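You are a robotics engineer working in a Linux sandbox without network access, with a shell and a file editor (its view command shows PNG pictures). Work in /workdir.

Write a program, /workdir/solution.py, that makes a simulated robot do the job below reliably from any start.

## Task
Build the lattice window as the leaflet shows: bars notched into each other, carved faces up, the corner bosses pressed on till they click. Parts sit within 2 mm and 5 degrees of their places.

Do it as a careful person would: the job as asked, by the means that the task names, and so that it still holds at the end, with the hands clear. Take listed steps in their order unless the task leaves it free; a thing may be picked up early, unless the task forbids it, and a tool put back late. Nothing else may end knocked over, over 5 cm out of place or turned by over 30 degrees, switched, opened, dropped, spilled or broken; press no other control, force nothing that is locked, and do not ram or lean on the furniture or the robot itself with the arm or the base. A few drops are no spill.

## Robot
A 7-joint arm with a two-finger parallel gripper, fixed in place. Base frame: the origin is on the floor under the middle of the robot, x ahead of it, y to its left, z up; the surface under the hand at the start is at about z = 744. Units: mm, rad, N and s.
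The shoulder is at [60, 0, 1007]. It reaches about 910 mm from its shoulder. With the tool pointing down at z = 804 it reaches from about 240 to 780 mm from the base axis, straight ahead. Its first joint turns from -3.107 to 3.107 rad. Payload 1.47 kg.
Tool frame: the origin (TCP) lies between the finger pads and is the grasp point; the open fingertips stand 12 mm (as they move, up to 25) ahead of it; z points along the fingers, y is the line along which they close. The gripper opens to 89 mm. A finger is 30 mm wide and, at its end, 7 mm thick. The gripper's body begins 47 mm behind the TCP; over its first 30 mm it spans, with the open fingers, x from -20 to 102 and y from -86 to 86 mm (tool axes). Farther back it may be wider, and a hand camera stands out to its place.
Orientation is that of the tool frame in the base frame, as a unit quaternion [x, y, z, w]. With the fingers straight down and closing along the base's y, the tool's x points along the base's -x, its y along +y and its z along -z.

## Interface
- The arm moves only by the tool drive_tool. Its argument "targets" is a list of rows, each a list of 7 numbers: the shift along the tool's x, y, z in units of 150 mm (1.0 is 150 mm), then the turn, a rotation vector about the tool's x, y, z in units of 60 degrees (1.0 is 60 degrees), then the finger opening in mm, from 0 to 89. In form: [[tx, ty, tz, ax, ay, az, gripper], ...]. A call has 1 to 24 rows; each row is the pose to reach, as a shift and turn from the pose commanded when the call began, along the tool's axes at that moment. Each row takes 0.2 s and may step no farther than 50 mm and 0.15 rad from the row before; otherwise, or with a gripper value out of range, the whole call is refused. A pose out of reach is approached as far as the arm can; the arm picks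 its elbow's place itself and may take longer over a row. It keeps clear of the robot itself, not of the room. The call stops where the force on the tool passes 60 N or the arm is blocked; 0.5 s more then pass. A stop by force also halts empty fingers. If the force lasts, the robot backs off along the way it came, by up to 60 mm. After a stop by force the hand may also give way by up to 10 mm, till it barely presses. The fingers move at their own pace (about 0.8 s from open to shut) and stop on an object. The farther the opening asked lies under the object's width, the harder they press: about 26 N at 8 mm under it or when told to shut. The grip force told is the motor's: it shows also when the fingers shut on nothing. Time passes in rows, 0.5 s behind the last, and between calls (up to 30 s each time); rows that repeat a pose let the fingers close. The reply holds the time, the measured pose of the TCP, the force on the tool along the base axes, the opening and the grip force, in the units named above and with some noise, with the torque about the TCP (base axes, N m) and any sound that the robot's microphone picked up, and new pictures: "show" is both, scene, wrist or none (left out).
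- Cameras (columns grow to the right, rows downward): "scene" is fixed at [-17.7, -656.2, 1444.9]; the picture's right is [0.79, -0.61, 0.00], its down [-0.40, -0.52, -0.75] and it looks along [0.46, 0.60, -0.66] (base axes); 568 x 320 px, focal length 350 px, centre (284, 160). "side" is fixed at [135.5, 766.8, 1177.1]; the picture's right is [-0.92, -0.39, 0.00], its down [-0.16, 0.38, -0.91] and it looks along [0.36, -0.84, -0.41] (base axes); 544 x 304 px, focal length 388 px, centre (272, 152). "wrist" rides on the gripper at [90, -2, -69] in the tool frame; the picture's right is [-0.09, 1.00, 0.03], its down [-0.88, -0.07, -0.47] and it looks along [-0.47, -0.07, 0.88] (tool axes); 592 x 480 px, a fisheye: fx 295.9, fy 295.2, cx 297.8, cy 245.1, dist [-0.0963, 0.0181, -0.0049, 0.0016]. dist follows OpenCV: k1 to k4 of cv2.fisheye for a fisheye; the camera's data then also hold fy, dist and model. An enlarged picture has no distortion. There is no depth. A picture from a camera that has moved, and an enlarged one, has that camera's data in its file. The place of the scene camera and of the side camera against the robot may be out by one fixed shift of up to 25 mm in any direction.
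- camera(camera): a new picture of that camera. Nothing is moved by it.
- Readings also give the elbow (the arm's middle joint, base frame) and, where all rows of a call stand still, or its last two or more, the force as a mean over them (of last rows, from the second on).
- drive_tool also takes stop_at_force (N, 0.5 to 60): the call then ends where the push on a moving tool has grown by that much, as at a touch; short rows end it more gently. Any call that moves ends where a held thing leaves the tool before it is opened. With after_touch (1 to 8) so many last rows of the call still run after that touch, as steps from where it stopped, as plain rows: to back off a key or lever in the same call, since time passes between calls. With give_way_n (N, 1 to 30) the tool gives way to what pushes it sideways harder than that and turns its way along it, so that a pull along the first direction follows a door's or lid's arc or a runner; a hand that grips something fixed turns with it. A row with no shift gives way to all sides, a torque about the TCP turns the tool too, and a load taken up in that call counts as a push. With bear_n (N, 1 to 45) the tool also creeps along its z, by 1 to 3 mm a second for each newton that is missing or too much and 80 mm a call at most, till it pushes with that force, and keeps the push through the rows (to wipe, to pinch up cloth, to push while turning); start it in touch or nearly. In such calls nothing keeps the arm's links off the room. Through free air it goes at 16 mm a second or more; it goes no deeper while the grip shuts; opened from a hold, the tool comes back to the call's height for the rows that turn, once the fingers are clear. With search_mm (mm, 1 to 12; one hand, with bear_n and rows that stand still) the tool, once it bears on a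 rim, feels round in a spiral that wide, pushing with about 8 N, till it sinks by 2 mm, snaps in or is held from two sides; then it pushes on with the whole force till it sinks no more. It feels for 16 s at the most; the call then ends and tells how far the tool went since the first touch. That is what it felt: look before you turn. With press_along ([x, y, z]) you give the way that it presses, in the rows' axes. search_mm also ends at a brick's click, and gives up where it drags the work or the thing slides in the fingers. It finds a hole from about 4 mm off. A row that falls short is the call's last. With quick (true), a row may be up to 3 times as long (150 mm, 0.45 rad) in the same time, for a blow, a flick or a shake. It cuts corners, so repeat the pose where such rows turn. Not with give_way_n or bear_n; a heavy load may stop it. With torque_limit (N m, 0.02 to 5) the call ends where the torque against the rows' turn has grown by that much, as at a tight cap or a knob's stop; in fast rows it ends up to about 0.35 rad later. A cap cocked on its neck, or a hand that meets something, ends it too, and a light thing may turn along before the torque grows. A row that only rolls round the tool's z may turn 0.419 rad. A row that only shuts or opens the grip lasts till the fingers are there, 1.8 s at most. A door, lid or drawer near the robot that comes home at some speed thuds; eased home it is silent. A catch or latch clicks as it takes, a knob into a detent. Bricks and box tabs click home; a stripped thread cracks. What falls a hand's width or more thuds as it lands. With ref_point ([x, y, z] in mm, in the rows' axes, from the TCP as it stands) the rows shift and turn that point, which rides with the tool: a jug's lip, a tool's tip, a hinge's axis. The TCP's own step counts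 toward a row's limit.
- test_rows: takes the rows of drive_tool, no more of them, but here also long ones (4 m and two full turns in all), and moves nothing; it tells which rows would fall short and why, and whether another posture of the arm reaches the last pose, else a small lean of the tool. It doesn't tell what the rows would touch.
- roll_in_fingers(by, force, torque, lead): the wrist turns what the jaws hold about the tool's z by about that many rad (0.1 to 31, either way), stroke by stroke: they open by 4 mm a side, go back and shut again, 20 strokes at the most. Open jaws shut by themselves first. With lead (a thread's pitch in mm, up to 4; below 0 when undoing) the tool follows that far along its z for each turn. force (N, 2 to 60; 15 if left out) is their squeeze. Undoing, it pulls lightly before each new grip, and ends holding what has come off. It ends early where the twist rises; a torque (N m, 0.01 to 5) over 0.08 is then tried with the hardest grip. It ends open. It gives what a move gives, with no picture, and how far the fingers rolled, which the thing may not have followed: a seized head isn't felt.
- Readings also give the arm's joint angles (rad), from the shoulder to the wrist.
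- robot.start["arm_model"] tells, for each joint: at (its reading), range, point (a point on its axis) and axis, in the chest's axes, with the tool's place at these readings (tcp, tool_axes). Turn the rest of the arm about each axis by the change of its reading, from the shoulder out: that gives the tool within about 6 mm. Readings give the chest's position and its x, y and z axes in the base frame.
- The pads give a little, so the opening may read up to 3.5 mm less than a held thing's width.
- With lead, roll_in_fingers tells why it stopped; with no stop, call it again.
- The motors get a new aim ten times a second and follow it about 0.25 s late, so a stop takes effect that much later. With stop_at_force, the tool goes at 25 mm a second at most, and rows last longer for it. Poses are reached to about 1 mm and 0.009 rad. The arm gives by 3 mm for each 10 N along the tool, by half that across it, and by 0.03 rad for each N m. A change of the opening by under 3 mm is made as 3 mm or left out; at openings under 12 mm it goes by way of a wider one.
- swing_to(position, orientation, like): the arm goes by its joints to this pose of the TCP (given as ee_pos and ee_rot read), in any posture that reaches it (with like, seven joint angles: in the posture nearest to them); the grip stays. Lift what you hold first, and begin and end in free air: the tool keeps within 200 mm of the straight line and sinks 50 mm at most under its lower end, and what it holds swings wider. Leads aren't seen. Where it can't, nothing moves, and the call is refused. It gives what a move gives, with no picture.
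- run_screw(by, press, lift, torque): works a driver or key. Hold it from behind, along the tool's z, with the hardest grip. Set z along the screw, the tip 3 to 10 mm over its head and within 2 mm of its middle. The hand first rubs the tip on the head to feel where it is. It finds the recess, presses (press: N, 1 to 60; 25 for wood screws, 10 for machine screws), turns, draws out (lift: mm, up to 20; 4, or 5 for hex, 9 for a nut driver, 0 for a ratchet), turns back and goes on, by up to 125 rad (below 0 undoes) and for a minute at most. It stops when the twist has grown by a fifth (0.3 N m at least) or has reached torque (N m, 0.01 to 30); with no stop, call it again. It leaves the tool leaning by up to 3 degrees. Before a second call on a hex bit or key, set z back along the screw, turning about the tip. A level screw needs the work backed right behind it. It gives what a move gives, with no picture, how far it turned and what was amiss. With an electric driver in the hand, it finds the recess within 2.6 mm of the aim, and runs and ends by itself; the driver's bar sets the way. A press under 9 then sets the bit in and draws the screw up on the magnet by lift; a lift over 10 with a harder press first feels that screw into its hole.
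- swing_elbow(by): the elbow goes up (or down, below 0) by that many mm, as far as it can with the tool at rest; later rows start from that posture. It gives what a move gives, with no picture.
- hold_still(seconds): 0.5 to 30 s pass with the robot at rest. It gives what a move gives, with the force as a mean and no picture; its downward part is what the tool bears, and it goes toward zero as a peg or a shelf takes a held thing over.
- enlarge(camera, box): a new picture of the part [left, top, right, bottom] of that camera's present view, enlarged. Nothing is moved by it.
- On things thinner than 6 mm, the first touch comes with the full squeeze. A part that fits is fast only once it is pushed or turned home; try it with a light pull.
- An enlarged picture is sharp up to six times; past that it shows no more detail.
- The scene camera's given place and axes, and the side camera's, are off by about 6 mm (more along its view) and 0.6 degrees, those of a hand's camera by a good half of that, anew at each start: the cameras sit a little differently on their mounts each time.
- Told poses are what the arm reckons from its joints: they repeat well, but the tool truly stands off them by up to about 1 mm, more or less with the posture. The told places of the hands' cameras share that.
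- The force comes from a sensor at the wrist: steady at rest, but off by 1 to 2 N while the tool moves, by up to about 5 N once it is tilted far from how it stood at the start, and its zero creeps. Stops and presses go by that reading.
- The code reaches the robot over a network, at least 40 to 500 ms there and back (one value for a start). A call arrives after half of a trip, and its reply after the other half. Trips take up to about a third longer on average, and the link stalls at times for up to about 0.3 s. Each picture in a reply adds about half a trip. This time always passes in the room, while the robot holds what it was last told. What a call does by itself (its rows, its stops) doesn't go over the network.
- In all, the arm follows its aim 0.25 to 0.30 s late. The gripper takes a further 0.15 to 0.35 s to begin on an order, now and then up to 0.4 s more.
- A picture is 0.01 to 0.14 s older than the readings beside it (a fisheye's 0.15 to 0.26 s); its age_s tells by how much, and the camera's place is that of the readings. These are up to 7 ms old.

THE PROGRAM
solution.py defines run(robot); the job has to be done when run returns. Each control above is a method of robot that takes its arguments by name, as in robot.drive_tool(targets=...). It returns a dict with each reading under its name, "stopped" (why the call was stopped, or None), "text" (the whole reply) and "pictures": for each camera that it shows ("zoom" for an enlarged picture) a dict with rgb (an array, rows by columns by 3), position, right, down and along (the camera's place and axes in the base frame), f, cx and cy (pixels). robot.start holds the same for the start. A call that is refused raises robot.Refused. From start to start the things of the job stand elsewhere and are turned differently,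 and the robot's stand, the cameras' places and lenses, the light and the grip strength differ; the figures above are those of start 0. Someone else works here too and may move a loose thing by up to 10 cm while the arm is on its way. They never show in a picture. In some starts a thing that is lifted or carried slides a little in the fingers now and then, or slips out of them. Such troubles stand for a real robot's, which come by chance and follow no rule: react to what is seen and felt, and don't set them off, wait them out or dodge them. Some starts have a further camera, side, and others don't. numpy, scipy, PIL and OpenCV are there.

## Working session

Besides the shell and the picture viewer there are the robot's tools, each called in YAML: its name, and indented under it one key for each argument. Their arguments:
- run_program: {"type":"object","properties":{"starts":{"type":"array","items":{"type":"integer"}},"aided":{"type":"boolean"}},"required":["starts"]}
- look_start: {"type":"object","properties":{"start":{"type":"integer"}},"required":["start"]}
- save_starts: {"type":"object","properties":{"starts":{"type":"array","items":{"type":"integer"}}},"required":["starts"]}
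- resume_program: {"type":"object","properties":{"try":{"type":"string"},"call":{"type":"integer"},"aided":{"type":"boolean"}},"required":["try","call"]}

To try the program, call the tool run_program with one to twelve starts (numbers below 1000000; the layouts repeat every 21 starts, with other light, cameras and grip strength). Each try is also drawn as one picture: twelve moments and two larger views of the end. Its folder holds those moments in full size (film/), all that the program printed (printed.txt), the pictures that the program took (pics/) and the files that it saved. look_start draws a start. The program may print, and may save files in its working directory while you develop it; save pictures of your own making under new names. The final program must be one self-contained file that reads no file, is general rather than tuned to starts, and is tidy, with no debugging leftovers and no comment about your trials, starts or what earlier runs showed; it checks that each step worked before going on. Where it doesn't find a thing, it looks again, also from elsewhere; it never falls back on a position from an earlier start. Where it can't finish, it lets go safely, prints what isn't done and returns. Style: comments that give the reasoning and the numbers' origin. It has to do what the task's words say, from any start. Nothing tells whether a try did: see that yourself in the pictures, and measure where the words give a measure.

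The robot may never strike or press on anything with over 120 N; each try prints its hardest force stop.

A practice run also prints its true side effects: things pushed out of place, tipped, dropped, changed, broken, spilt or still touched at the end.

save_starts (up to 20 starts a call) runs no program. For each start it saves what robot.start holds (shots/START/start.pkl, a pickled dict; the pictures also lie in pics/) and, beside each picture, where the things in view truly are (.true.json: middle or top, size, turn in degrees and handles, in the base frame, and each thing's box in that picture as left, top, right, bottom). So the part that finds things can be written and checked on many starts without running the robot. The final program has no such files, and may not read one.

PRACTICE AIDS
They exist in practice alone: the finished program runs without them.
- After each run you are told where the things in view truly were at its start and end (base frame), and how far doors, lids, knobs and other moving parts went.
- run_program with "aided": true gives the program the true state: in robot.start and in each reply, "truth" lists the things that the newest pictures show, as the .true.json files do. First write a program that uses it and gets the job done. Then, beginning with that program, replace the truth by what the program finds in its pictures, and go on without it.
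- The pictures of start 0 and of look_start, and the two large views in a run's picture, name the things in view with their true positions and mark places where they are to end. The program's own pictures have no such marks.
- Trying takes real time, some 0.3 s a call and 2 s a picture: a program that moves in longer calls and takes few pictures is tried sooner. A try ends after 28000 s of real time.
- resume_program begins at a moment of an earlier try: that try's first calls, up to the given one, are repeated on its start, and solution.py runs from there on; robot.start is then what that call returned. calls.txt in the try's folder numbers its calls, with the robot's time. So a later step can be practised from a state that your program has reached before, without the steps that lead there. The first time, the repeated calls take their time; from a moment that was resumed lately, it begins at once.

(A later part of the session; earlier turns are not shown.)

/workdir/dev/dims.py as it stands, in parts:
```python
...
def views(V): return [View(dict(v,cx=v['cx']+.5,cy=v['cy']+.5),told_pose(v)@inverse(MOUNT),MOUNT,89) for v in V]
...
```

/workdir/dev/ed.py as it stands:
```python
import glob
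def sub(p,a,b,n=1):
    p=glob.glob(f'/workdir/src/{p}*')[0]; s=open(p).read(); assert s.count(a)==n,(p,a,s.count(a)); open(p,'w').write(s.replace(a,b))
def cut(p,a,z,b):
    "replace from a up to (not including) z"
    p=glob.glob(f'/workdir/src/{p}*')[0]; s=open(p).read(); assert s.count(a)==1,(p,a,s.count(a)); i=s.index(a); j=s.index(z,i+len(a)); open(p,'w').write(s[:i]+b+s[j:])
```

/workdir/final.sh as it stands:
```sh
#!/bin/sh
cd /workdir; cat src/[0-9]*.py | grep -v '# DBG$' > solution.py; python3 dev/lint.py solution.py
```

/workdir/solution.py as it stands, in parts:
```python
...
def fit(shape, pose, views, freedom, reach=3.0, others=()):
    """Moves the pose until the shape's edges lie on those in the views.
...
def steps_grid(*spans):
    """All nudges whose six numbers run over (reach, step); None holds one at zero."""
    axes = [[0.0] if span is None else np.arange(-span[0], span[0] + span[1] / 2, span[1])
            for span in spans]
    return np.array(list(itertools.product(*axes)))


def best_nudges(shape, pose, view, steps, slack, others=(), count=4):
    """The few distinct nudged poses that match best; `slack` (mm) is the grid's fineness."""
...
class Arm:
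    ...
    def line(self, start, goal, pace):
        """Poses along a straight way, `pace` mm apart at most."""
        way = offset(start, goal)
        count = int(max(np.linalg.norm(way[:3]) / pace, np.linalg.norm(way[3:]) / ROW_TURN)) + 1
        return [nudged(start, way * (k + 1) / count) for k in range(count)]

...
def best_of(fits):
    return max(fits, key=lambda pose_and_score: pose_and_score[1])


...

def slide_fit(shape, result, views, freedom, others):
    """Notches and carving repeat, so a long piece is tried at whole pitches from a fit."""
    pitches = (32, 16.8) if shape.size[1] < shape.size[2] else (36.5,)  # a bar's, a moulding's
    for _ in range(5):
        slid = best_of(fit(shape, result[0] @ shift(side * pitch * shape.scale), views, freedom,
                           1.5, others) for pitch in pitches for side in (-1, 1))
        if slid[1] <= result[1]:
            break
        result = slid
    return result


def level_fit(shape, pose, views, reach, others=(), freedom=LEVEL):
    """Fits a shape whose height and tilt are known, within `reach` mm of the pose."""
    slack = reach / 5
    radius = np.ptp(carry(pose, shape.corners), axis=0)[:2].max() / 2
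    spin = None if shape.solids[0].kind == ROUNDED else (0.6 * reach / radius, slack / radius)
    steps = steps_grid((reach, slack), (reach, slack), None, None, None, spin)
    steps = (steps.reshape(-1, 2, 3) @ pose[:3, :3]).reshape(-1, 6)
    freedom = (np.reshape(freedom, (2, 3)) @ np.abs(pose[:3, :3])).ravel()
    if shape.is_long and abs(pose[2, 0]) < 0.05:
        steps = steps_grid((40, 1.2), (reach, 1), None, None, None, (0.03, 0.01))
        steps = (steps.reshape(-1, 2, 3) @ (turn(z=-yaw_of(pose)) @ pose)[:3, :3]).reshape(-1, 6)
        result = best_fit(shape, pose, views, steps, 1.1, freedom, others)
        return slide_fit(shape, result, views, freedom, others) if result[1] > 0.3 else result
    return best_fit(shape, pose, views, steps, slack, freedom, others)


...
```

```bash
cd /workdir/dev && python3 - <<'E'
from ed import *
cut('50','def slide_fit(','def level_fit(','''def slide_fit(shape, result, views, freedom, others):
    """Notches and carving repeat, so a long piece is also tried farther along its own line."""
    steps = steps_grid((120, 0.5), None, None, None, None, None)  # someone may move it by 100
    for _ in range(5):
        starts = best_nudges(shape, result[0], views[0], steps, 1, others, 6)
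        slid = best_of(fit(shape, start, views, freedom, 1.5, others) for start in starts)
        if slid[1] <= result[1] + 0.01:
            break
        result = slid
    return result


''')
E
cd ..; ./final.sh | grep -v shadows; md5sum solution.py
```

```text
2330 lines
7760b73e3b1090d0b41912ee79aed245  solution.py
```

run_program:
  starts: [65,66,67,68,69,70,71,72,73,74,75,76]

```text
start 65: the program ran to its end; ended at 1082 s after 762 calls; force stops 0; side effects: none; picture: runs/033_start65/film.png
truly, at the start (base frame, mm): dark lattice bar middle [332.0, 272.0, 739.0], turned -89.0 degrees; pale lattice bar middle [290.0, 153.0, 739.0], turned -87.0 degrees; dark lattice bar middle [744.0, 339.0, 739.0], turned 71.0 degrees; pale lattice bar middle [421.0, 321.0, 739.0], turned -98.0 degrees; dark lattice bar middle [465.0, 270.0, 739.0], turned -95.0 degrees; pale lattice bar middle [575.0, 343.0, 739.0], turned -86.0 degrees; dark lattice bar middle [630.0, 289.0, 739.0], turned 88.0 degrees; pale lattice bar middle [373.0, 251.0, 739.0], turned -82.0 degrees; side moulding middle [420.0, -280.0, 737.0], turned 91.0 degrees; cross moulding middle [500.0, -266.0, 737.0], turned 98.0 degrees; side moulding middle [587.0, -285.0, 737.0], turned 87.0 degrees; cross moulding middle [359.0, -302.0, 737.0], turned 99.0 degrees; peacock crest middle [656.0, -374.0, 738.0], turned -66.0 degrees; corner boss middle [648.0, 149.0, 739.0], turned -71.0 degrees; corner boss middle [657.0, -89.0, 739.0], turned -54.0 degrees; corner boss middle [629.0, -306.0, 739.0], turned -33.0 degrees
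truly, at the end (base frame, mm): dark lattice bar middle [407.0, 1.0, 748.0], turned 95.0 degrees; pale lattice bar middle [453.0, 57.0, 748.0], turned -174.0 degrees; dark lattice bar middle [442.0, 4.0, 748.0], turned -85.0 degrees; pale lattice bar middle [460.0, -11.0, 748.0], turned -175.0 degrees; dark lattice bar middle [476.0, 8.0, 748.0], turned 95.0 degrees; pale lattice bar middle [463.0, -45.0, 748.0], turned -175.0 degrees; dark lattice bar middle [510.0, 11.0, 748.0], turned -85.0 degrees; pale lattice bar middle [457.0, 23.0, 748.0], turned -174.0 degrees; side moulding middle [468.0, -89.0, 763.0], turned -175.0 degrees; cross moulding middle [553.0, 15.0, 763.0], turned 95.0 degrees; side moulding middle [450.0, 100.0, 763.0], turned -175.0 degrees; cross moulding middle [365.0, -4.0, 763.0], turned 95.0 degrees; peacock crest middle [600.0, 20.0, 764.0], turned -85.0 degrees; corner boss middle [544.0, 109.0, 778.0], turned 144.0 degrees; corner boss middle [561.0, -79.0, 778.0], turned 71.0 degrees; corner boss middle [356.0, 91.0, 778.0], turned -88.0 degrees
The lattice window is built.

start 66: the program ran to its end; ended at 1507 s after 863 calls; force stops 0; side effects: none; picture: runs/033_start66/film.png
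truly, at the start (base frame, mm): dark lattice bar middle [697.0, 154.0, 742.0], turned 79.0 degrees; pale lattice bar middle [400.0, 260.0, 742.0], turned 93.0 degrees; dark lattice bar middle [360.0, -44.0, 742.0], turned 96.0 degrees; pale lattice bar middle [524.0, 234.0, 742.0], turned -89.0 degrees; dark lattice bar middle [631.0, 220.0, 742.0], turned -94.0 degrees; pale lattice bar middle [742.0, 153.0, 742.0], turned 73.0 degrees; dark lattice bar middle [553.0, 192.0, 742.0], turned -89.0 degrees; pale lattice bar middle [485.0, 310.0, 742.0], turned 78.0 degrees; side moulding middle [391.0, -407.0, 740.0], turned 72.0 degrees; cross moulding middle [458.0, -362.0, 740.0], turned -100.0 degrees; side moulding middle [505.0, -371.0, 740.0], turned -94.0 degrees; cross moulding middle [687.0, -424.0, 740.0], turned -159.0 degrees; peacock crest middle [704.0, -351.0, 741.0], turned -9.0 degrees; corner boss middle [728.0, 6.0, 742.0], turned 167.0 degrees; corner boss middle [623.0, -402.0, 742.0], turned -95.0 degrees; corner boss middle [683.0, -257.0, 742.0], turned 130.0 degrees
truly, at the end (base frame, mm): dark lattice bar middle [533.0, -46.0, 750.0], turned -85.0 degrees; pale lattice bar middle [519.0, -62.0, 750.0], turned 4.0 degrees; dark lattice bar middle [473.0, -50.0, 750.0], turned 95.0 degrees; pale lattice bar middle [515.0, -2.0, 750.0], turned -175.0 degrees; dark lattice bar middle [503.0, -48.0, 750.0], turned 95.0 degrees; pale lattice bar middle [517.0, -32.0, 750.0], turned 4.0 degrees; dark lattice bar middle [563.0, -43.0, 750.0], turned 94.0 degrees; pale lattice bar middle [522.0, -91.0, 750.0], turned 5.0 degrees; side moulding middle [512.0, 36.0, 763.0], turned -176.0 degrees; cross moulding middle [436.0, -53.0, 763.0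], turned -85.0 degrees; side moulding middle [525.0, -129.0, 763.0], turned 5.0 degrees; cross moulding middle [601.0, -40.0, 763.0], turned 95.0 degrees; peacock crest middle [642.0, -37.0, 764.0], turned -85.0 degrees; corner boss middle [594.0, 42.0, 776.0], turned -159.0 degrees; corner boss middle [430.0, 29.0, 776.0], turned -151.0 degrees; corner boss middle [607.0, -123.0, 776.0], turned -105.0 degrees
The lattice window is built.

start 67: the program ran to its end; ended at 1218 s after 806 calls; force stops 0; side effects: none; picture: runs/033_start67/film.png
truly, at the start (base frame, mm): dark lattice bar middle [349.0, 167.0, 740.0], turned -102.0 degrees; pale lattice bar middle [653.0, 162.0, 740.0], turned -109.0 degrees; dark lattice bar middle [607.0, 119.0, 740.0], turned -105.0 degrees; pale lattice bar middle [429.0, -495.0, 740.0], turned 86.0 degrees; dark lattice bar middle [556.0, 187.0, 740.0], turned -103.0 degrees; pale lattice bar middle [454.0, 132.0, 740.0], turned -100.0 degrees; dark lattice bar middle [414.0, 171.0, 740.0], turned -102.0 degrees; pale lattice bar middle [259.0, -418.0, 740.0], turned 81.0 degrees; side moulding middle [226.0, -357.0, 737.0], turned -99.0 degrees; cross moulding middle [819.0, 138.0, 737.0], turned 59.0 degrees; side moulding middle [361.0, -408.0, 737.0], turned -95.0 degrees; cross moulding middle [508.0, 132.0, 737.0], turned -100.0 degrees; peacock crest middle [521.0, -358.0, 738.0], turned 156.0 degrees; corner boss middle [661.0, -247.0, 739.0], turned 68.0 degrees; corner boss middle [618.0, -203.0, 739.0], turned -35.0 degrees; corner boss middle [673.0, -35.0, 739.0], turned 92.0 degrees
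truly, at the end (base frame, mm): dark lattice bar middle [407.0, -117.0, 748.0], turned -103.0 degrees; pale lattice bar middle [428.0, -105.0, 748.0], turned 167.0 degrees; dark lattice bar middle [474.0, -133.0, 748.0], turned -103.0 degrees; pale lattice bar middle [421.0, -138.0, 748.0], turned 167.0 degrees; dark lattice bar middle [441.0, -126.0, 748.0], turned -103.0 degrees; pale lattice bar middle [436.0, -71.0, 748.0], turned -13.0 degrees; dark lattice bar middle [374.0, -109.0, 748.0], turned 77.0 degrees; pale lattice bar middle [412.0, -171.0, 748.0], turned 167.0 degrees; side moulding middle [445.0, -29.0, 763.0], turned -13.0 degrees; cross moulding middle [332.0, -99.0, 763.0], turned -103.0 degrees; side moulding middle [403.0, -213.0, 763.0], turned -14.0 degrees; cross moulding middle [516.0, -143.0, 763.0], turned 77.0 degrees; peacock crest middle [562.0, -154.0, 764.0], turned -103.0 degrees; corner boss middle [311.0, -191.0, 778.0], turned -65.0 degrees; corner boss middle [494.0, -234.0, 778.0], turned 71.0 degrees; corner boss middle [537.0, -51.0, 778.0], turned 50.0 degrees
cross moulding: it is no longer where it lay
The lattice window is built.

start 68: the program ran to its end; ended at 1267 s after 871 calls; force stops 0; side effects: none; picture: runs/033_start68/film.png
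truly, at the start (base frame, mm): dark lattice bar middle [396.0, 250.0, 756.0], turned -85.0 degrees; pale lattice bar middle [456.0, 206.0, 756.0], turned -72.0 degrees; dark lattice bar middle [637.0, -446.0, 756.0], turned -70.0 degrees; pale lattice bar middle [666.0, 230.0, 756.0], turned -101.0 degrees; dark lattice bar middle [738.0, 345.0, 756.0], turned 74.0 degrees; pale lattice bar middle [613.0, 214.0, 756.0], turned -103.0 degrees; dark lattice bar middle [528.0, 243.0, 756.0], turned -90.0 degrees; pale lattice bar middle [497.0, 258.0, 756.0], turned 86.0 degrees; side moulding middle [445.0, -262.0, 754.0], turned -72.0 degrees; cross moulding middle [506.0, -262.0, 754.0], turned -87.0 degrees; side moulding middle [547.0, -312.0, 754.0], turned -87.0 degrees; cross moulding middle [562.0, 248.0, 754.0], turned -88.0 degrees; peacock crest middle [719.0, -266.0, 755.0], turned -70.0 degrees; corner boss middle [740.0, -182.0, 755.0], turned 163.0 degrees; corner boss middle [755.0, -385.0, 755.0], turned -106.0 degrees; corner boss middle [701.0, 34.0, 755.0], turned 107.0 degrees
truly, at the end (base frame, mm): dark lattice bar middle [500.0, -23.0, 763.0], turned -86.0 degrees; pale lattice bar middle [541.0, 25.0, 763.0], turned 4.0 degrees; dark lattice bar middle [529.0, -20.0, 763.0], turned -86.0 degrees; pale lattice bar middle [545.0, -34.0, 763.0], turned -176.0 degrees; dark lattice bar middle [589.0, -16.0, 763.0], turned 94.0 degrees; pale lattice bar middle [543.0, -4.0, 763.0], turned -176.0 degrees; dark lattice bar middle [559.0, -19.0, 763.0], turned 94.0 degrees; pale lattice bar middle [547.0, -64.0, 763.0], turned 4.0 degrees; side moulding middle [550.0, -101.0, 776.0], turned 4.0 degrees; cross moulding middle [463.0, -25.0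, 776.0], turned 94.0 degrees; side moulding middle [539.0, 63.0, 776.0], turned 4.0 degrees; cross moulding middle [626.0, -13.0, 776.0], turned 94.0 degrees; peacock crest middle [667.0, -10.0, 777.0], turned -86.0 degrees; corner boss middle [468.0, -107.0, 789.0], turned -9.0 degrees; corner boss middle [456.0, 56.0, 789.0], turned -160.0 degrees; corner boss middle [620.0, 68.0, 789.0], turned 51.0 degrees
cross moulding: stopped in row 12: the held thing left the tool; the commanded pose is now the measured one
boss: stopped in row 8: the held thing left the tool; the commanded pose is now the measured one
The lattice window is built.

start 69: the program ran to its end; ended at 1064 s after 766 calls; force stops 0; side effects: none; picture: runs/033_start69/film.png
truly, at the start (base frame, mm): dark lattice bar middle [271.0, 336.0, 739.0], turned 98.0 degrees; pale lattice bar middle [373.0, -299.0, 739.0], turned -83.0 degrees; dark lattice bar middle [381.0, 306.0, 739.0], turned -99.0 degrees; pale lattice bar middle [436.0, 297.0, 739.0], turned -79.0 degrees; dark lattice bar middle [615.0, 431.0, 739.0], turned 92.0 degrees; pale lattice bar middle [541.0, 341.0, 739.0], turned -89.0 degrees; dark lattice bar middle [472.0, 387.0, 739.0], turned -91.0 degrees; pale lattice bar middle [647.0, 206.0, 739.0], turned -102.0 degrees; side moulding middle [339.0, 364.0, 737.0], turned 90.0 degrees; cross moulding middle [449.0, -287.0, 737.0], turned -96.0 degrees; side moulding middle [517.0, -334.0, 737.0], turned 105.0 degrees; cross moulding middle [558.0, -272.0, 737.0], turned -75.0 degrees; peacock crest middle [652.0, -200.0, 738.0], turned 153.0 degrees; corner boss middle [676.0, -131.0, 738.0], turned 64.0 degrees; corner boss middle [532.0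, -134.0, 738.0], turned -166.0 degrees; corner boss middle [637.0, 52.0, 738.0], turned -69.0 degrees
truly, at the end (base frame, mm): dark lattice bar middle [434.0, 37.0, 746.0], turned 95.0 degrees; pale lattice bar middle [453.0, -8.0, 746.0], turned 5.0 degrees; dark lattice bar middle [403.0, 35.0, 746.0], turned -85.0 degrees; pale lattice bar middle [448.0, 54.0, 746.0], turned -175.0 degrees; dark lattice bar middle [465.0, 40.0, 746.0], turned 95.0 degrees; pale lattice bar middle [451.0, 23.0, 746.0], turned -175.0 degrees; dark lattice bar middle [496.0, 42.0, 746.0], turned -85.0 degrees; pale lattice bar middle [445.0, 85.0, 746.0], turned -175.0 degrees; side moulding middle [442.0, 124.0, 760.0], turned 5.0 degrees; cross moulding middle [365.0, 31.0, 760.0], turned 95.0 degrees; side moulding middle [457.0, -47.0, 760.0], turned -175.0 degrees; cross moulding middle [534.0, 46.0, 760.0], turned 95.0 degrees; peacock crest middle [576.0, 50.0, 761.0], turned -85.0 degrees; corner boss middle [527.0, 131.0, 773.0], turned 11.0 degrees; corner boss middle [372.0, -54.0, 773.0], turned -41.0 degrees; corner boss middle [542.0, -39.0, 773.0], turned 26.0 degrees
dark bar: it is no longer where it lay
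The lattice window is built.

start 70: the program ran to its end; ended at 1216 s after 763 calls; force stops 0; side effects: none; picture: runs/033_start70/film.png
truly, at the start (base frame, mm): dark lattice bar middle [368.0, 40.0, 757.0], turned -83.0 degrees; pale lattice bar middle [419.0, 262.0, 757.0], turned -96.0 degrees; dark lattice bar middle [585.0, 282.0, 757.0], turned -79.0 degrees; pale lattice bar middle [390.0, 302.0, 757.0], turned -96.0 degrees; dark lattice bar middle [498.0, 260.0, 757.0], turned 96.0 degrees; pale lattice bar middle [523.0, 361.0, 757.0], turned 102.0 degrees; dark lattice bar middle [613.0, 311.0, 757.0], turned -77.0 degrees; pale lattice bar middle [782.0, 355.0, 757.0], turned 16.0 degrees; side moulding middle [427.0, -293.0, 755.0], turned 102.0 degrees; cross moulding middle [490.0, -326.0, 755.0], turned -84.0 degrees; side moulding middle [540.0, -252.0, 755.0], turned -79.0 degrees; cross moulding middle [603.0, -266.0, 755.0], turned -74.0 degrees; peacock crest middle [639.0, -171.0, 756.0], turned 21.0 degrees; corner boss middle [738.0, 76.0, 756.0], turned -114.0 degrees; corner boss middle [678.0, -231.0, 756.0], turned -56.0 degrees; corner boss middle [654.0, -292.0, 756.0], turned 90.0 degrees
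truly, at the end (base frame, mm): dark lattice bar middle [475.0, 7.0, 765.0], turned 96.0 degrees; pale lattice bar middle [519.0, 62.0, 765.0], turned -174.0 degrees; dark lattice bar middle [575.0, 17.0, 765.0], turned -84.0 degrees; pale lattice bar middle [524.0, 29.0, 765.0], turned -174.0 degrees; dark lattice bar middle [508.0, 10.0, 765.0], turned 96.0 degrees; pale lattice bar middle [527.0, -4.0, 765.0], turned 6.0 degrees; dark lattice bar middle [542.0, 14.0, 765.0], turned -84.0 degrees; pale lattice bar middle [530.0, -38.0, 765.0], turned 6.0 degrees; side moulding middle [515.0, 104.0, 780.0], turned -174.0 degrees; cross moulding middle [433.0, 2.0, 780.0], turned -84.0 degrees; side moulding middle [535.0, -80.0, 780.0], turned 6.0 degrees; cross moulding middle [617.0, 22.0, 780.0], turned -84.0 degrees; peacock crest middle [662.0, 27.0, 781.0], turned -84.0 degrees; corner boss middle [607.0, 114.0, 795.0], turned -78.0 degrees; corner boss middle [443.0, -89.0, 795.0], turned 70.0 degrees; corner boss middle [423.0, 94.0, 795.0], turned 36.0 degrees
The lattice window is built.

start 71: the program ran to its end; ended at 1172 s after 861 calls; force stops 0; side effects: none; picture: runs/033_start71/film.png
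truly, at the start (base frame, mm): dark lattice bar middle [365.0, 403.0, 755.0], turned 92.0 degrees; pale lattice bar middle [569.0, -191.0, 755.0], turned -78.0 degrees; dark lattice bar middle [721.0, 282.0, 755.0], turned -95.0 degrees; pale lattice bar middle [516.0, -205.0, 755.0], turned -72.0 degrees; dark lattice bar middle [629.0, -168.0, 755.0], turned 100.0 degrees; pale lattice bar middle [611.0, 373.0, 755.0], turned -86.0 degrees; dark lattice bar middle [643.0, 378.0, 755.0], turned -89.0 degrees; pale lattice bar middle [426.0, 349.0, 755.0], turned 100.0 degrees; side moulding middle [531.0, 421.0, 753.0], turned -83.0 degrees; cross moulding middle [440.0, -206.0, 753.0], turned 99.0 degrees; side moulding middle [485.0, 374.0, 753.0], turned 92.0 degrees; cross moulding middle [773.0, 423.0, 753.0], turned -94.0 degrees; peacock crest middle [775.0, -249.0, 754.0], turned -72.0 degrees; corner boss middle [717.0, 147.0, 755.0], turned -6.0 degrees; corner boss middle [682.0, -305.0, 755.0], turned -70.0 degrees; corner boss middle [768.0, 27.0, 755.0], turned 99.0 degrees
truly, at the end (base frame, mm): dark lattice bar middle [495.0, 74.0, 764.0], turned 97.0 degrees; pale lattice bar middle [551.0, 30.0, 764.0], turned 7.0 degrees; dark lattice bar middle [561.0, 81.0, 764.0], turned -83.0 degrees; pale lattice bar middle [546.0, 63.0, 764.0], turned 7.0 degrees; dark lattice bar middle [594.0, 85.0, 764.0], turned -83.0 degrees; pale lattice bar middle [543.0, 96.0, 764.0], turned -173.0 degrees; dark lattice bar middle [528.0, 78.0, 764.0], turned -83.0 degrees; pale lattice bar middle [539.0, 129.0, 764.0], turned 7.0 degrees; side moulding middle [555.0, -11.0, 778.0], turned -173.0 degrees; cross moulding middle [455.0, 69.0, 778.0], turned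 -83.0 degrees; side moulding middle [534.0, 170.0, 778.0], turned 7.0 degrees; cross moulding middle [636.0, 90.0, 778.0], turned -83.0 degrees; peacock crest middle [681.0, 96.0, 779.0], turned -83.0 degrees; corner boss middle [624.0, 181.0, 793.0], turned -119.0 degrees; corner boss middle [443.0, 159.0, 793.0], turned -122.0 degrees; corner boss middle [646.0, 0.0, 793.0], turned -44.0 degrees
crest: it is no longer where it lay
cross moulding: stopped in row 8: the held thing left the tool; the commanded pose is now the measured one
The lattice window is built.

start 72: the program ran to its end; ended at 1120 s after 546 calls; force stops 0; side effects: none; picture: runs/033_start72/film.png
truly, at the start (base frame, mm): dark lattice bar middle [560.0, -251.0, 742.0], turned -89.0 degrees; pale lattice bar middle [468.0, 327.0, 742.0], turned -94.0 degrees; dark lattice bar middle [700.0, 460.0, 742.0], turned 89.0 degrees; pale lattice bar middle [531.0, 266.0, 742.0], turned -91.0 degrees; dark lattice bar middle [808.0, 368.0, 742.0], turned -55.0 degrees; pale lattice bar middle [445.0, -256.0, 742.0], turned -88.0 degrees; dark lattice bar middle [655.0, 343.0, 742.0], turned -82.0 degrees; pale lattice bar middle [491.0, 265.0, 742.0], turned 86.0 degrees; side moulding middle [381.0, -303.0, 740.0], turned -84.0 degrees; cross moulding middle [597.0, 374.0, 740.0], turned -76.0 degrees; side moulding middle [507.0, -226.0, 740.0], turned -89.0 degrees; cross moulding middle [404.0, 283.0, 740.0], turned -82.0 degrees; peacock crest middle [634.0, -244.0, 741.0], turned 146.0 degrees; corner boss middle [600.0, -335.0, 741.0], turned 108.0 degrees; corner boss middle [822.0, -226.0, 741.0], turned 175.0 degrees; corner boss middle [690.0, -23.0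, 741.0], turned -78.0 degrees
truly, at the end (base frame, mm): dark lattice bar middle [562.0, 17.0, 749.0], turned 88.0 degrees; pale lattice bar middle [468.0, 327.0, 742.0], turned -94.0 degrees; dark lattice bar middle [501.0, 19.0, 749.0], turned 88.0 degrees; pale lattice bar middle [531.0, 266.0, 742.0], turned -91.0 degrees; dark lattice bar middle [812.0, 370.0, 739.0], turned -56.0 degrees; pale lattice bar middle [445.0, -256.0, 742.0], turned -88.0 degrees; dark lattice bar middle [532.0, 18.0, 749.0], turned -92.0 degrees; pale lattice bar middle [491.0, 265.0, 742.0], turned 86.0 degrees; side moulding middle [381.0, -303.0, 740.0], turned -84.0 degrees; cross moulding middle [597.0, 374.0, 740.0], turned -76.0 degrees; side moulding middle [507.0, -226.0, 740.0], turned -89.0 degrees; cross moulding middle [404.0, 283.0, 740.0], turned -82.0 degrees; peacock crest middle [634.0, -244.0, 741.0], turned 146.0 degrees; corner boss middle [600.0, -335.0, 741.0], turned 108.0 degrees; corner boss middle [822.0, -226.0, 741.0], turned 175.0 degrees; corner boss middle [690.0, -23.0, 741.0], turned -78.0 degrees
dark bar: it is no longer where it lay
dark bar: the fingers didn't close on its width of 10 mm
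dark bar: the fingers didn't close on its width of 10 mm
dark bar: the fingers didn't close on its width of 10 mm
dark bar: the fingers can't get at it
dark bar: the fingers can't get at it
dark bar: the fingers can't get at it
dark bar: the fingers can't get at it
dark bar: the fingers can't get at it
dark bar: the fingers can't get at it
dark bar: the fingers can't get at it
dark bar: the fingers can't get at it
dark bar: the fingers can't get at it
dark bar: the fingers can't get at it
dark bar: the fingers can't get at it
dark bar: the fingers can't get at it
dark bar: the fingers can't get at it
dark bar: the fingers can't get at it
dark bar: the fingers can't get at it
dark bar: the fingers can't get at it
dark bar: the fingers can't get at it
dark bar: the fingers can't get at it
Stopped: a dark bar wouldn't go in
Not in place: 1 x dark bar, 4 x pale bar, 1 x crest, 2 x side moulding, 2 x cross moulding, 4 x boss

start 73: the program ran to its end; ended at 1109 s after 840 calls; force stops 0; side effects: none; picture: runs/033_start73/film.png
truly, at the start (base frame, mm): dark lattice bar middle [367.0, 164.0, 754.0], turned -98.0 degrees; pale lattice bar middle [344.0, -373.0, 754.0], turned 87.0 degrees; dark lattice bar middle [808.0, 120.0, 754.0], turned -180.0 degrees; pale lattice bar middle [508.0, 188.0, 754.0], turned -99.0 degrees; dark lattice bar middle [551.0, 191.0, 754.0], turned -98.0 degrees; pale lattice bar middle [589.0, 141.0, 754.0], turned -90.0 degrees; dark lattice bar middle [625.0, 206.0, 754.0], turned -81.0 degrees; pale lattice bar middle [462.0, 196.0, 754.0], turned 77.0 degrees; side moulding middle [459.0, -517.0, 752.0], turned 78.0 degrees; cross moulding middle [398.0, -424.0, 752.0], turned -94.0 degrees; side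 moulding middle [425.0, 245.0, 752.0], turned -105.0 degrees; cross moulding middle [531.0, -405.0, 752.0], turned -93.0 degrees; peacock crest middle [615.0, -338.0, 753.0], turned 138.0 degrees; corner boss middle [576.0, -375.0, 754.0], turned -151.0 degrees; corner boss middle [644.0, -427.0, 754.0], turned 138.0 degrees; corner boss middle [680.0, -139.0, 754.0], turned -155.0 degrees
truly, at the end (base frame, mm): dark lattice bar middle [425.0, -120.0, 763.0], turned 87.0 degrees; pale lattice bar middle [472.0, -174.0, 763.0], turned 177.0 degrees; dark lattice bar middle [492.0, -124.0, 763.0], turned 87.0 degrees; pale lattice bar middle [477.0, -106.0, 763.0], turned 177.0 degrees; dark lattice bar middle [526.0, -126.0, 763.0], turned 87.0 degrees; pale lattice bar middle [479.0, -73.0, 763.0], turned 177.0 degrees; dark lattice bar middle [458.0, -122.0, 763.0], turned -93.0 degrees; pale lattice bar middle [474.0, -140.0, 763.0], turned -3.0 degrees; side moulding middle [470.0, -216.0, 777.0], turned 177.0 degrees; cross moulding middle [383.0, -118.0, 777.0], turned -93.0 degrees; side moulding middle [480.0, -30.0, 777.0], turned 177.0 degrees; cross moulding middle [568.0, -128.0, 777.0], turned -93.0 degrees; peacock crest middle [614.0, -131.0, 778.0], turned -93.0 degrees; corner boss middle [378.0, -211.0, 792.0], turned -35.0 degrees; corner boss middle [573.0, -35.0, 792.0], turned 74.0 degrees; corner boss middle [563.0, -221.0, 792.0], turned 82.0 degrees
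dark bar: it is no longer where it lay
The lattice window is built.

start 74: the program ran to its end; ended at 1117 s after 787 calls; force stops 0; side effects: none; picture: runs/033_start74/film.png
truly, at the start (base frame, mm): dark lattice bar middle [350.0, 67.0, 752.0], turned -89.0 degrees; pale lattice bar middle [409.0, 230.0, 752.0], turned 87.0 degrees; dark lattice bar middle [726.0, 312.0, 752.0], turned 84.0 degrees; pale lattice bar middle [494.0, 252.0, 752.0], turned -88.0 degrees; dark lattice bar middle [524.0, 287.0, 752.0], turned -89.0 degrees; pale lattice bar middle [597.0, 277.0, 752.0], turned -93.0 degrees; dark lattice bar middle [632.0, 290.0, 752.0], turned -95.0 degrees; pale lattice bar middle [685.0, 225.0, 752.0], turned -92.0 degrees; side moulding middle [377.0, -399.0, 750.0], turned 98.0 degrees; cross moulding middle [436.0, -288.0, 750.0], turned -100.0 degrees; side moulding middle [497.0, -286.0, 750.0], turned -89.0 degrees; cross moulding middle [624.0, -309.0, 750.0], turned -60.0 degrees; peacock crest middle [729.0, -341.0, 751.0], turned 145.0 degrees; corner boss middle [489.0, -450.0, 751.0], turned 76.0 degrees; corner boss middle [737.0, -123.0, 751.0], turned 44.0 degrees; corner boss middle [588.0, -434.0, 751.0], turned -41.0 degrees
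truly, at the end (base frame, mm): dark lattice bar middle [452.0, -25.0, 760.0], turned -89.0 degrees; pale lattice bar middle [501.0, 26.0, 760.0], turned 1.0 degrees; dark lattice bar middle [485.0, -24.0, 760.0], turned -89.0 degrees; pale lattice bar middle [501.0, -7.0, 760.0], turned -179.0 degrees; dark lattice bar middle [518.0, -23.0, 760.0], turned -89.0 degrees; pale lattice bar middle [502.0, -74.0, 760.0], turned -179.0 degrees; dark lattice bar middle [551.0, -23.0, 760.0], turned 91.0 degrees; pale lattice bar middle [502.0, -41.0, 760.0], turned -179.0 degrees; side moulding middle [500.0, 67.0, 775.0], turned -179.0 degrees; cross moulding middle [411.0, -26.0, 775.0], turned -89.0 degrees; side moulding middle [503.0, -116.0, 775.0], turned 1.0 degrees; cross moulding middle [594.0, -23.0, 775.0], turned -89.0 degrees; peacock crest middle [638.0, -23.0, 776.0], turned -89.0 degrees; corner boss middle [409.0, 66.0, 789.0], turned 47.0 degrees; corner boss middle [594.0, -114.0, 789.0], turned -75.0 degrees; corner boss middle [411.0, -117.0, 789.0], turned 79.0 degrees
crest: it is no longer where it lay
The lattice window is built.

start 75: the program ran to its end; ended at 1060 s after 802 calls; force stops 0; side effects: none; picture: runs/033_start75/film.png
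truly, at the start (base frame, mm): dark lattice bar middle [561.0, 254.0, 745.0], turned 83.0 degrees; pale lattice bar middle [386.0, 218.0, 745.0], turned 101.0 degrees; dark lattice bar middle [522.0, 196.0, 745.0], turned 85.0 degrees; pale lattice bar middle [480.0, 233.0, 745.0], turned 88.0 degrees; dark lattice bar middle [438.0, 265.0, 745.0], turned -102.0 degrees; pale lattice bar middle [601.0, 250.0, 745.0], turned -89.0 degrees; dark lattice bar middle [653.0, 243.0, 745.0], turned -84.0 degrees; pale lattice bar middle [504.0, -297.0, 745.0], turned 89.0 degrees; side moulding middle [417.0, -318.0, 743.0], turned -99.0 degrees; cross moulding middle [469.0, -320.0, 743.0], turned -93.0 degrees; side moulding middle [777.0, 245.0, 743.0], turned 22.0 degrees; cross moulding middle [598.0, -409.0, 743.0], turned 105.0 degrees; peacock crest middle [714.0, -423.0, 744.0], turned -85.0 degrees; corner boss middle [699.0, -184.0, 745.0], turned -106.0 degrees; corner boss middle [584.0, -213.0, 745.0], turned -96.0 degrees; corner boss middle [674.0, -316.0, 745.0], turned 71.0 degrees
truly, at the end (base frame, mm): dark lattice bar middle [577.0, -30.0, 753.0], turned -80.0 degrees; pale lattice bar middle [530.0, -22.0, 753.0], turned 10.0 degrees; dark lattice bar middle [547.0, -35.0, 753.0], turned -80.0 degrees; pale lattice bar middle [524.0, 7.0, 753.0], turned 10.0 degrees; dark lattice bar middle [488.0, -45.0, 753.0], turned 100.0 degrees; pale lattice bar middle [535.0, -52.0, 753.0], turned -170.0 degrees; dark lattice bar middle [517.0, -40.0, 753.0], turned 100.0 degrees; pale lattice bar middle [540.0, -82.0, 753.0], turned -170.0 degrees; side moulding middle [546.0, -120.0, 766.0], turned 10.0 degrees; cross moulding middle [451.0, -53.0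, 766.0], turned -80.0 degrees; side moulding middle [518.0, 44.0, 766.0], turned 10.0 degrees; cross moulding middle [614.0, -24.0, 766.0], turned 100.0 degrees; peacock crest middle [655.0, -16.0, 767.0], turned -80.0 degrees; corner boss middle [465.0, -134.0, 779.0], turned 25.0 degrees; corner boss middle [628.0, -105.0, 779.0], turned 33.0 degrees; corner boss middle [436.0, 30.0, 779.0], turned 23.0 degrees
The lattice window is built.

start 76: the program ran to its end; ended at 1941 s after 1054 calls; force stops 0; side effects: none; picture: runs/033_start76/film.png
truly, at the start (base frame, mm): dark lattice bar middle [430.0, 330.0, 750.0], turned 81.0 degrees; pale lattice bar middle [467.0, 258.0, 750.0], turned -106.0 degrees; dark lattice bar middle [512.0, 254.0, 750.0], turned -102.0 degrees; pale lattice bar middle [522.0, -382.0, 750.0], turned 85.0 degrees; dark lattice bar middle [463.0, -404.0, 750.0], turned -102.0 degrees; pale lattice bar middle [631.0, 218.0, 750.0], turned -83.0 degrees; dark lattice bar middle [679.0, 212.0, 750.0], turned -94.0 degrees; pale lattice bar middle [585.0, 286.0, 750.0], turned 93.0 degrees; side moulding middle [362.0, -335.0, 747.0], turned -107.0 degrees; cross moulding middle [435.0, -330.0, 747.0], turned -99.0 degrees; side moulding middle [754.0, 170.0, 747.0], turned -113.0 degrees; cross moulding middle [896.0, 216.0, 747.0], turned -155.0 degrees; peacock crest middle [672.0, -424.0, 749.0], turned 76.0 degrees; corner boss middle [730.0, -453.0, 749.0], turned 65.0 degrees; corner boss middle [672.0, -489.0, 749.0], turned 80.0 degrees; corner boss middle [691.0, -134.0, 749.0], turned 19.0 degrees
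truly, at the end (base frame, mm): dark lattice bar middle [532.0, -54.0, 758.0], turned -96.0 degrees; pale lattice bar middle [517.0, -35.0, 758.0], turned 174.0 degrees; dark lattice bar middle [464.0, -47.0, 758.0], turned 84.0 degrees; pale lattice bar middle [510.0, -103.0, 758.0], turned 174.0 degrees; dark lattice bar middle [498.0, -51.0, 758.0], turned -96.0 degrees; pale lattice bar middle [520.0, -1.0, 758.0], turned -6.0 degrees; dark lattice bar middle [566.0, -58.0, 758.0], turned -96.0 degrees; pale lattice bar middle [513.0, -69.0, 758.0], turned -6.0 degrees; side moulding middle [505.0, -146.0, 773.0], turned -6.0 degrees; cross moulding middle [421.0, -43.0, 773.0], turned -96.0 degrees; side moulding middle [525.0, 42.0, 773.0], turned 174.0 degrees; cross moulding middle [609.0, -61.0, 773.0], turned 84.0 degrees; peacock crest middle [656.0, -66.0, 774.0], turned -96.0 degrees; corner boss middle [619.0, 32.0, 788.0], turned -2.0 degrees; corner boss middle [431.0, 52.0, 788.0], turned 13.0 degrees; corner boss middle [599.0, -156.0, 788.0], turned 103.0 degrees
crest: it is no longer where it lay
The lattice window is built.
```

```bash
cd /workdir && md5sum solution.py && cp solution.py /tmp/final_033.py && cp -r src /tmp/src_033 && cp solution.py final_033_backup.txt; ls; ls runs 2>/dev/null | tail -20
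```

```text
7760b73e3b1090d0b41912ee79aed245  solution.py
build.sh
dev
final.sh
final_033_backup.txt
pics
runs
shots
solution.py
src
start0
032_start57
032_start58
032_start59
032_start60
032_start61
032_start62
032_start63
032_start64
033_start65
033_start66
033_start67
033_start68
033_start69
033_start70
033_start71
033_start72
033_start73
033_start74
033_start75
033_start76
```

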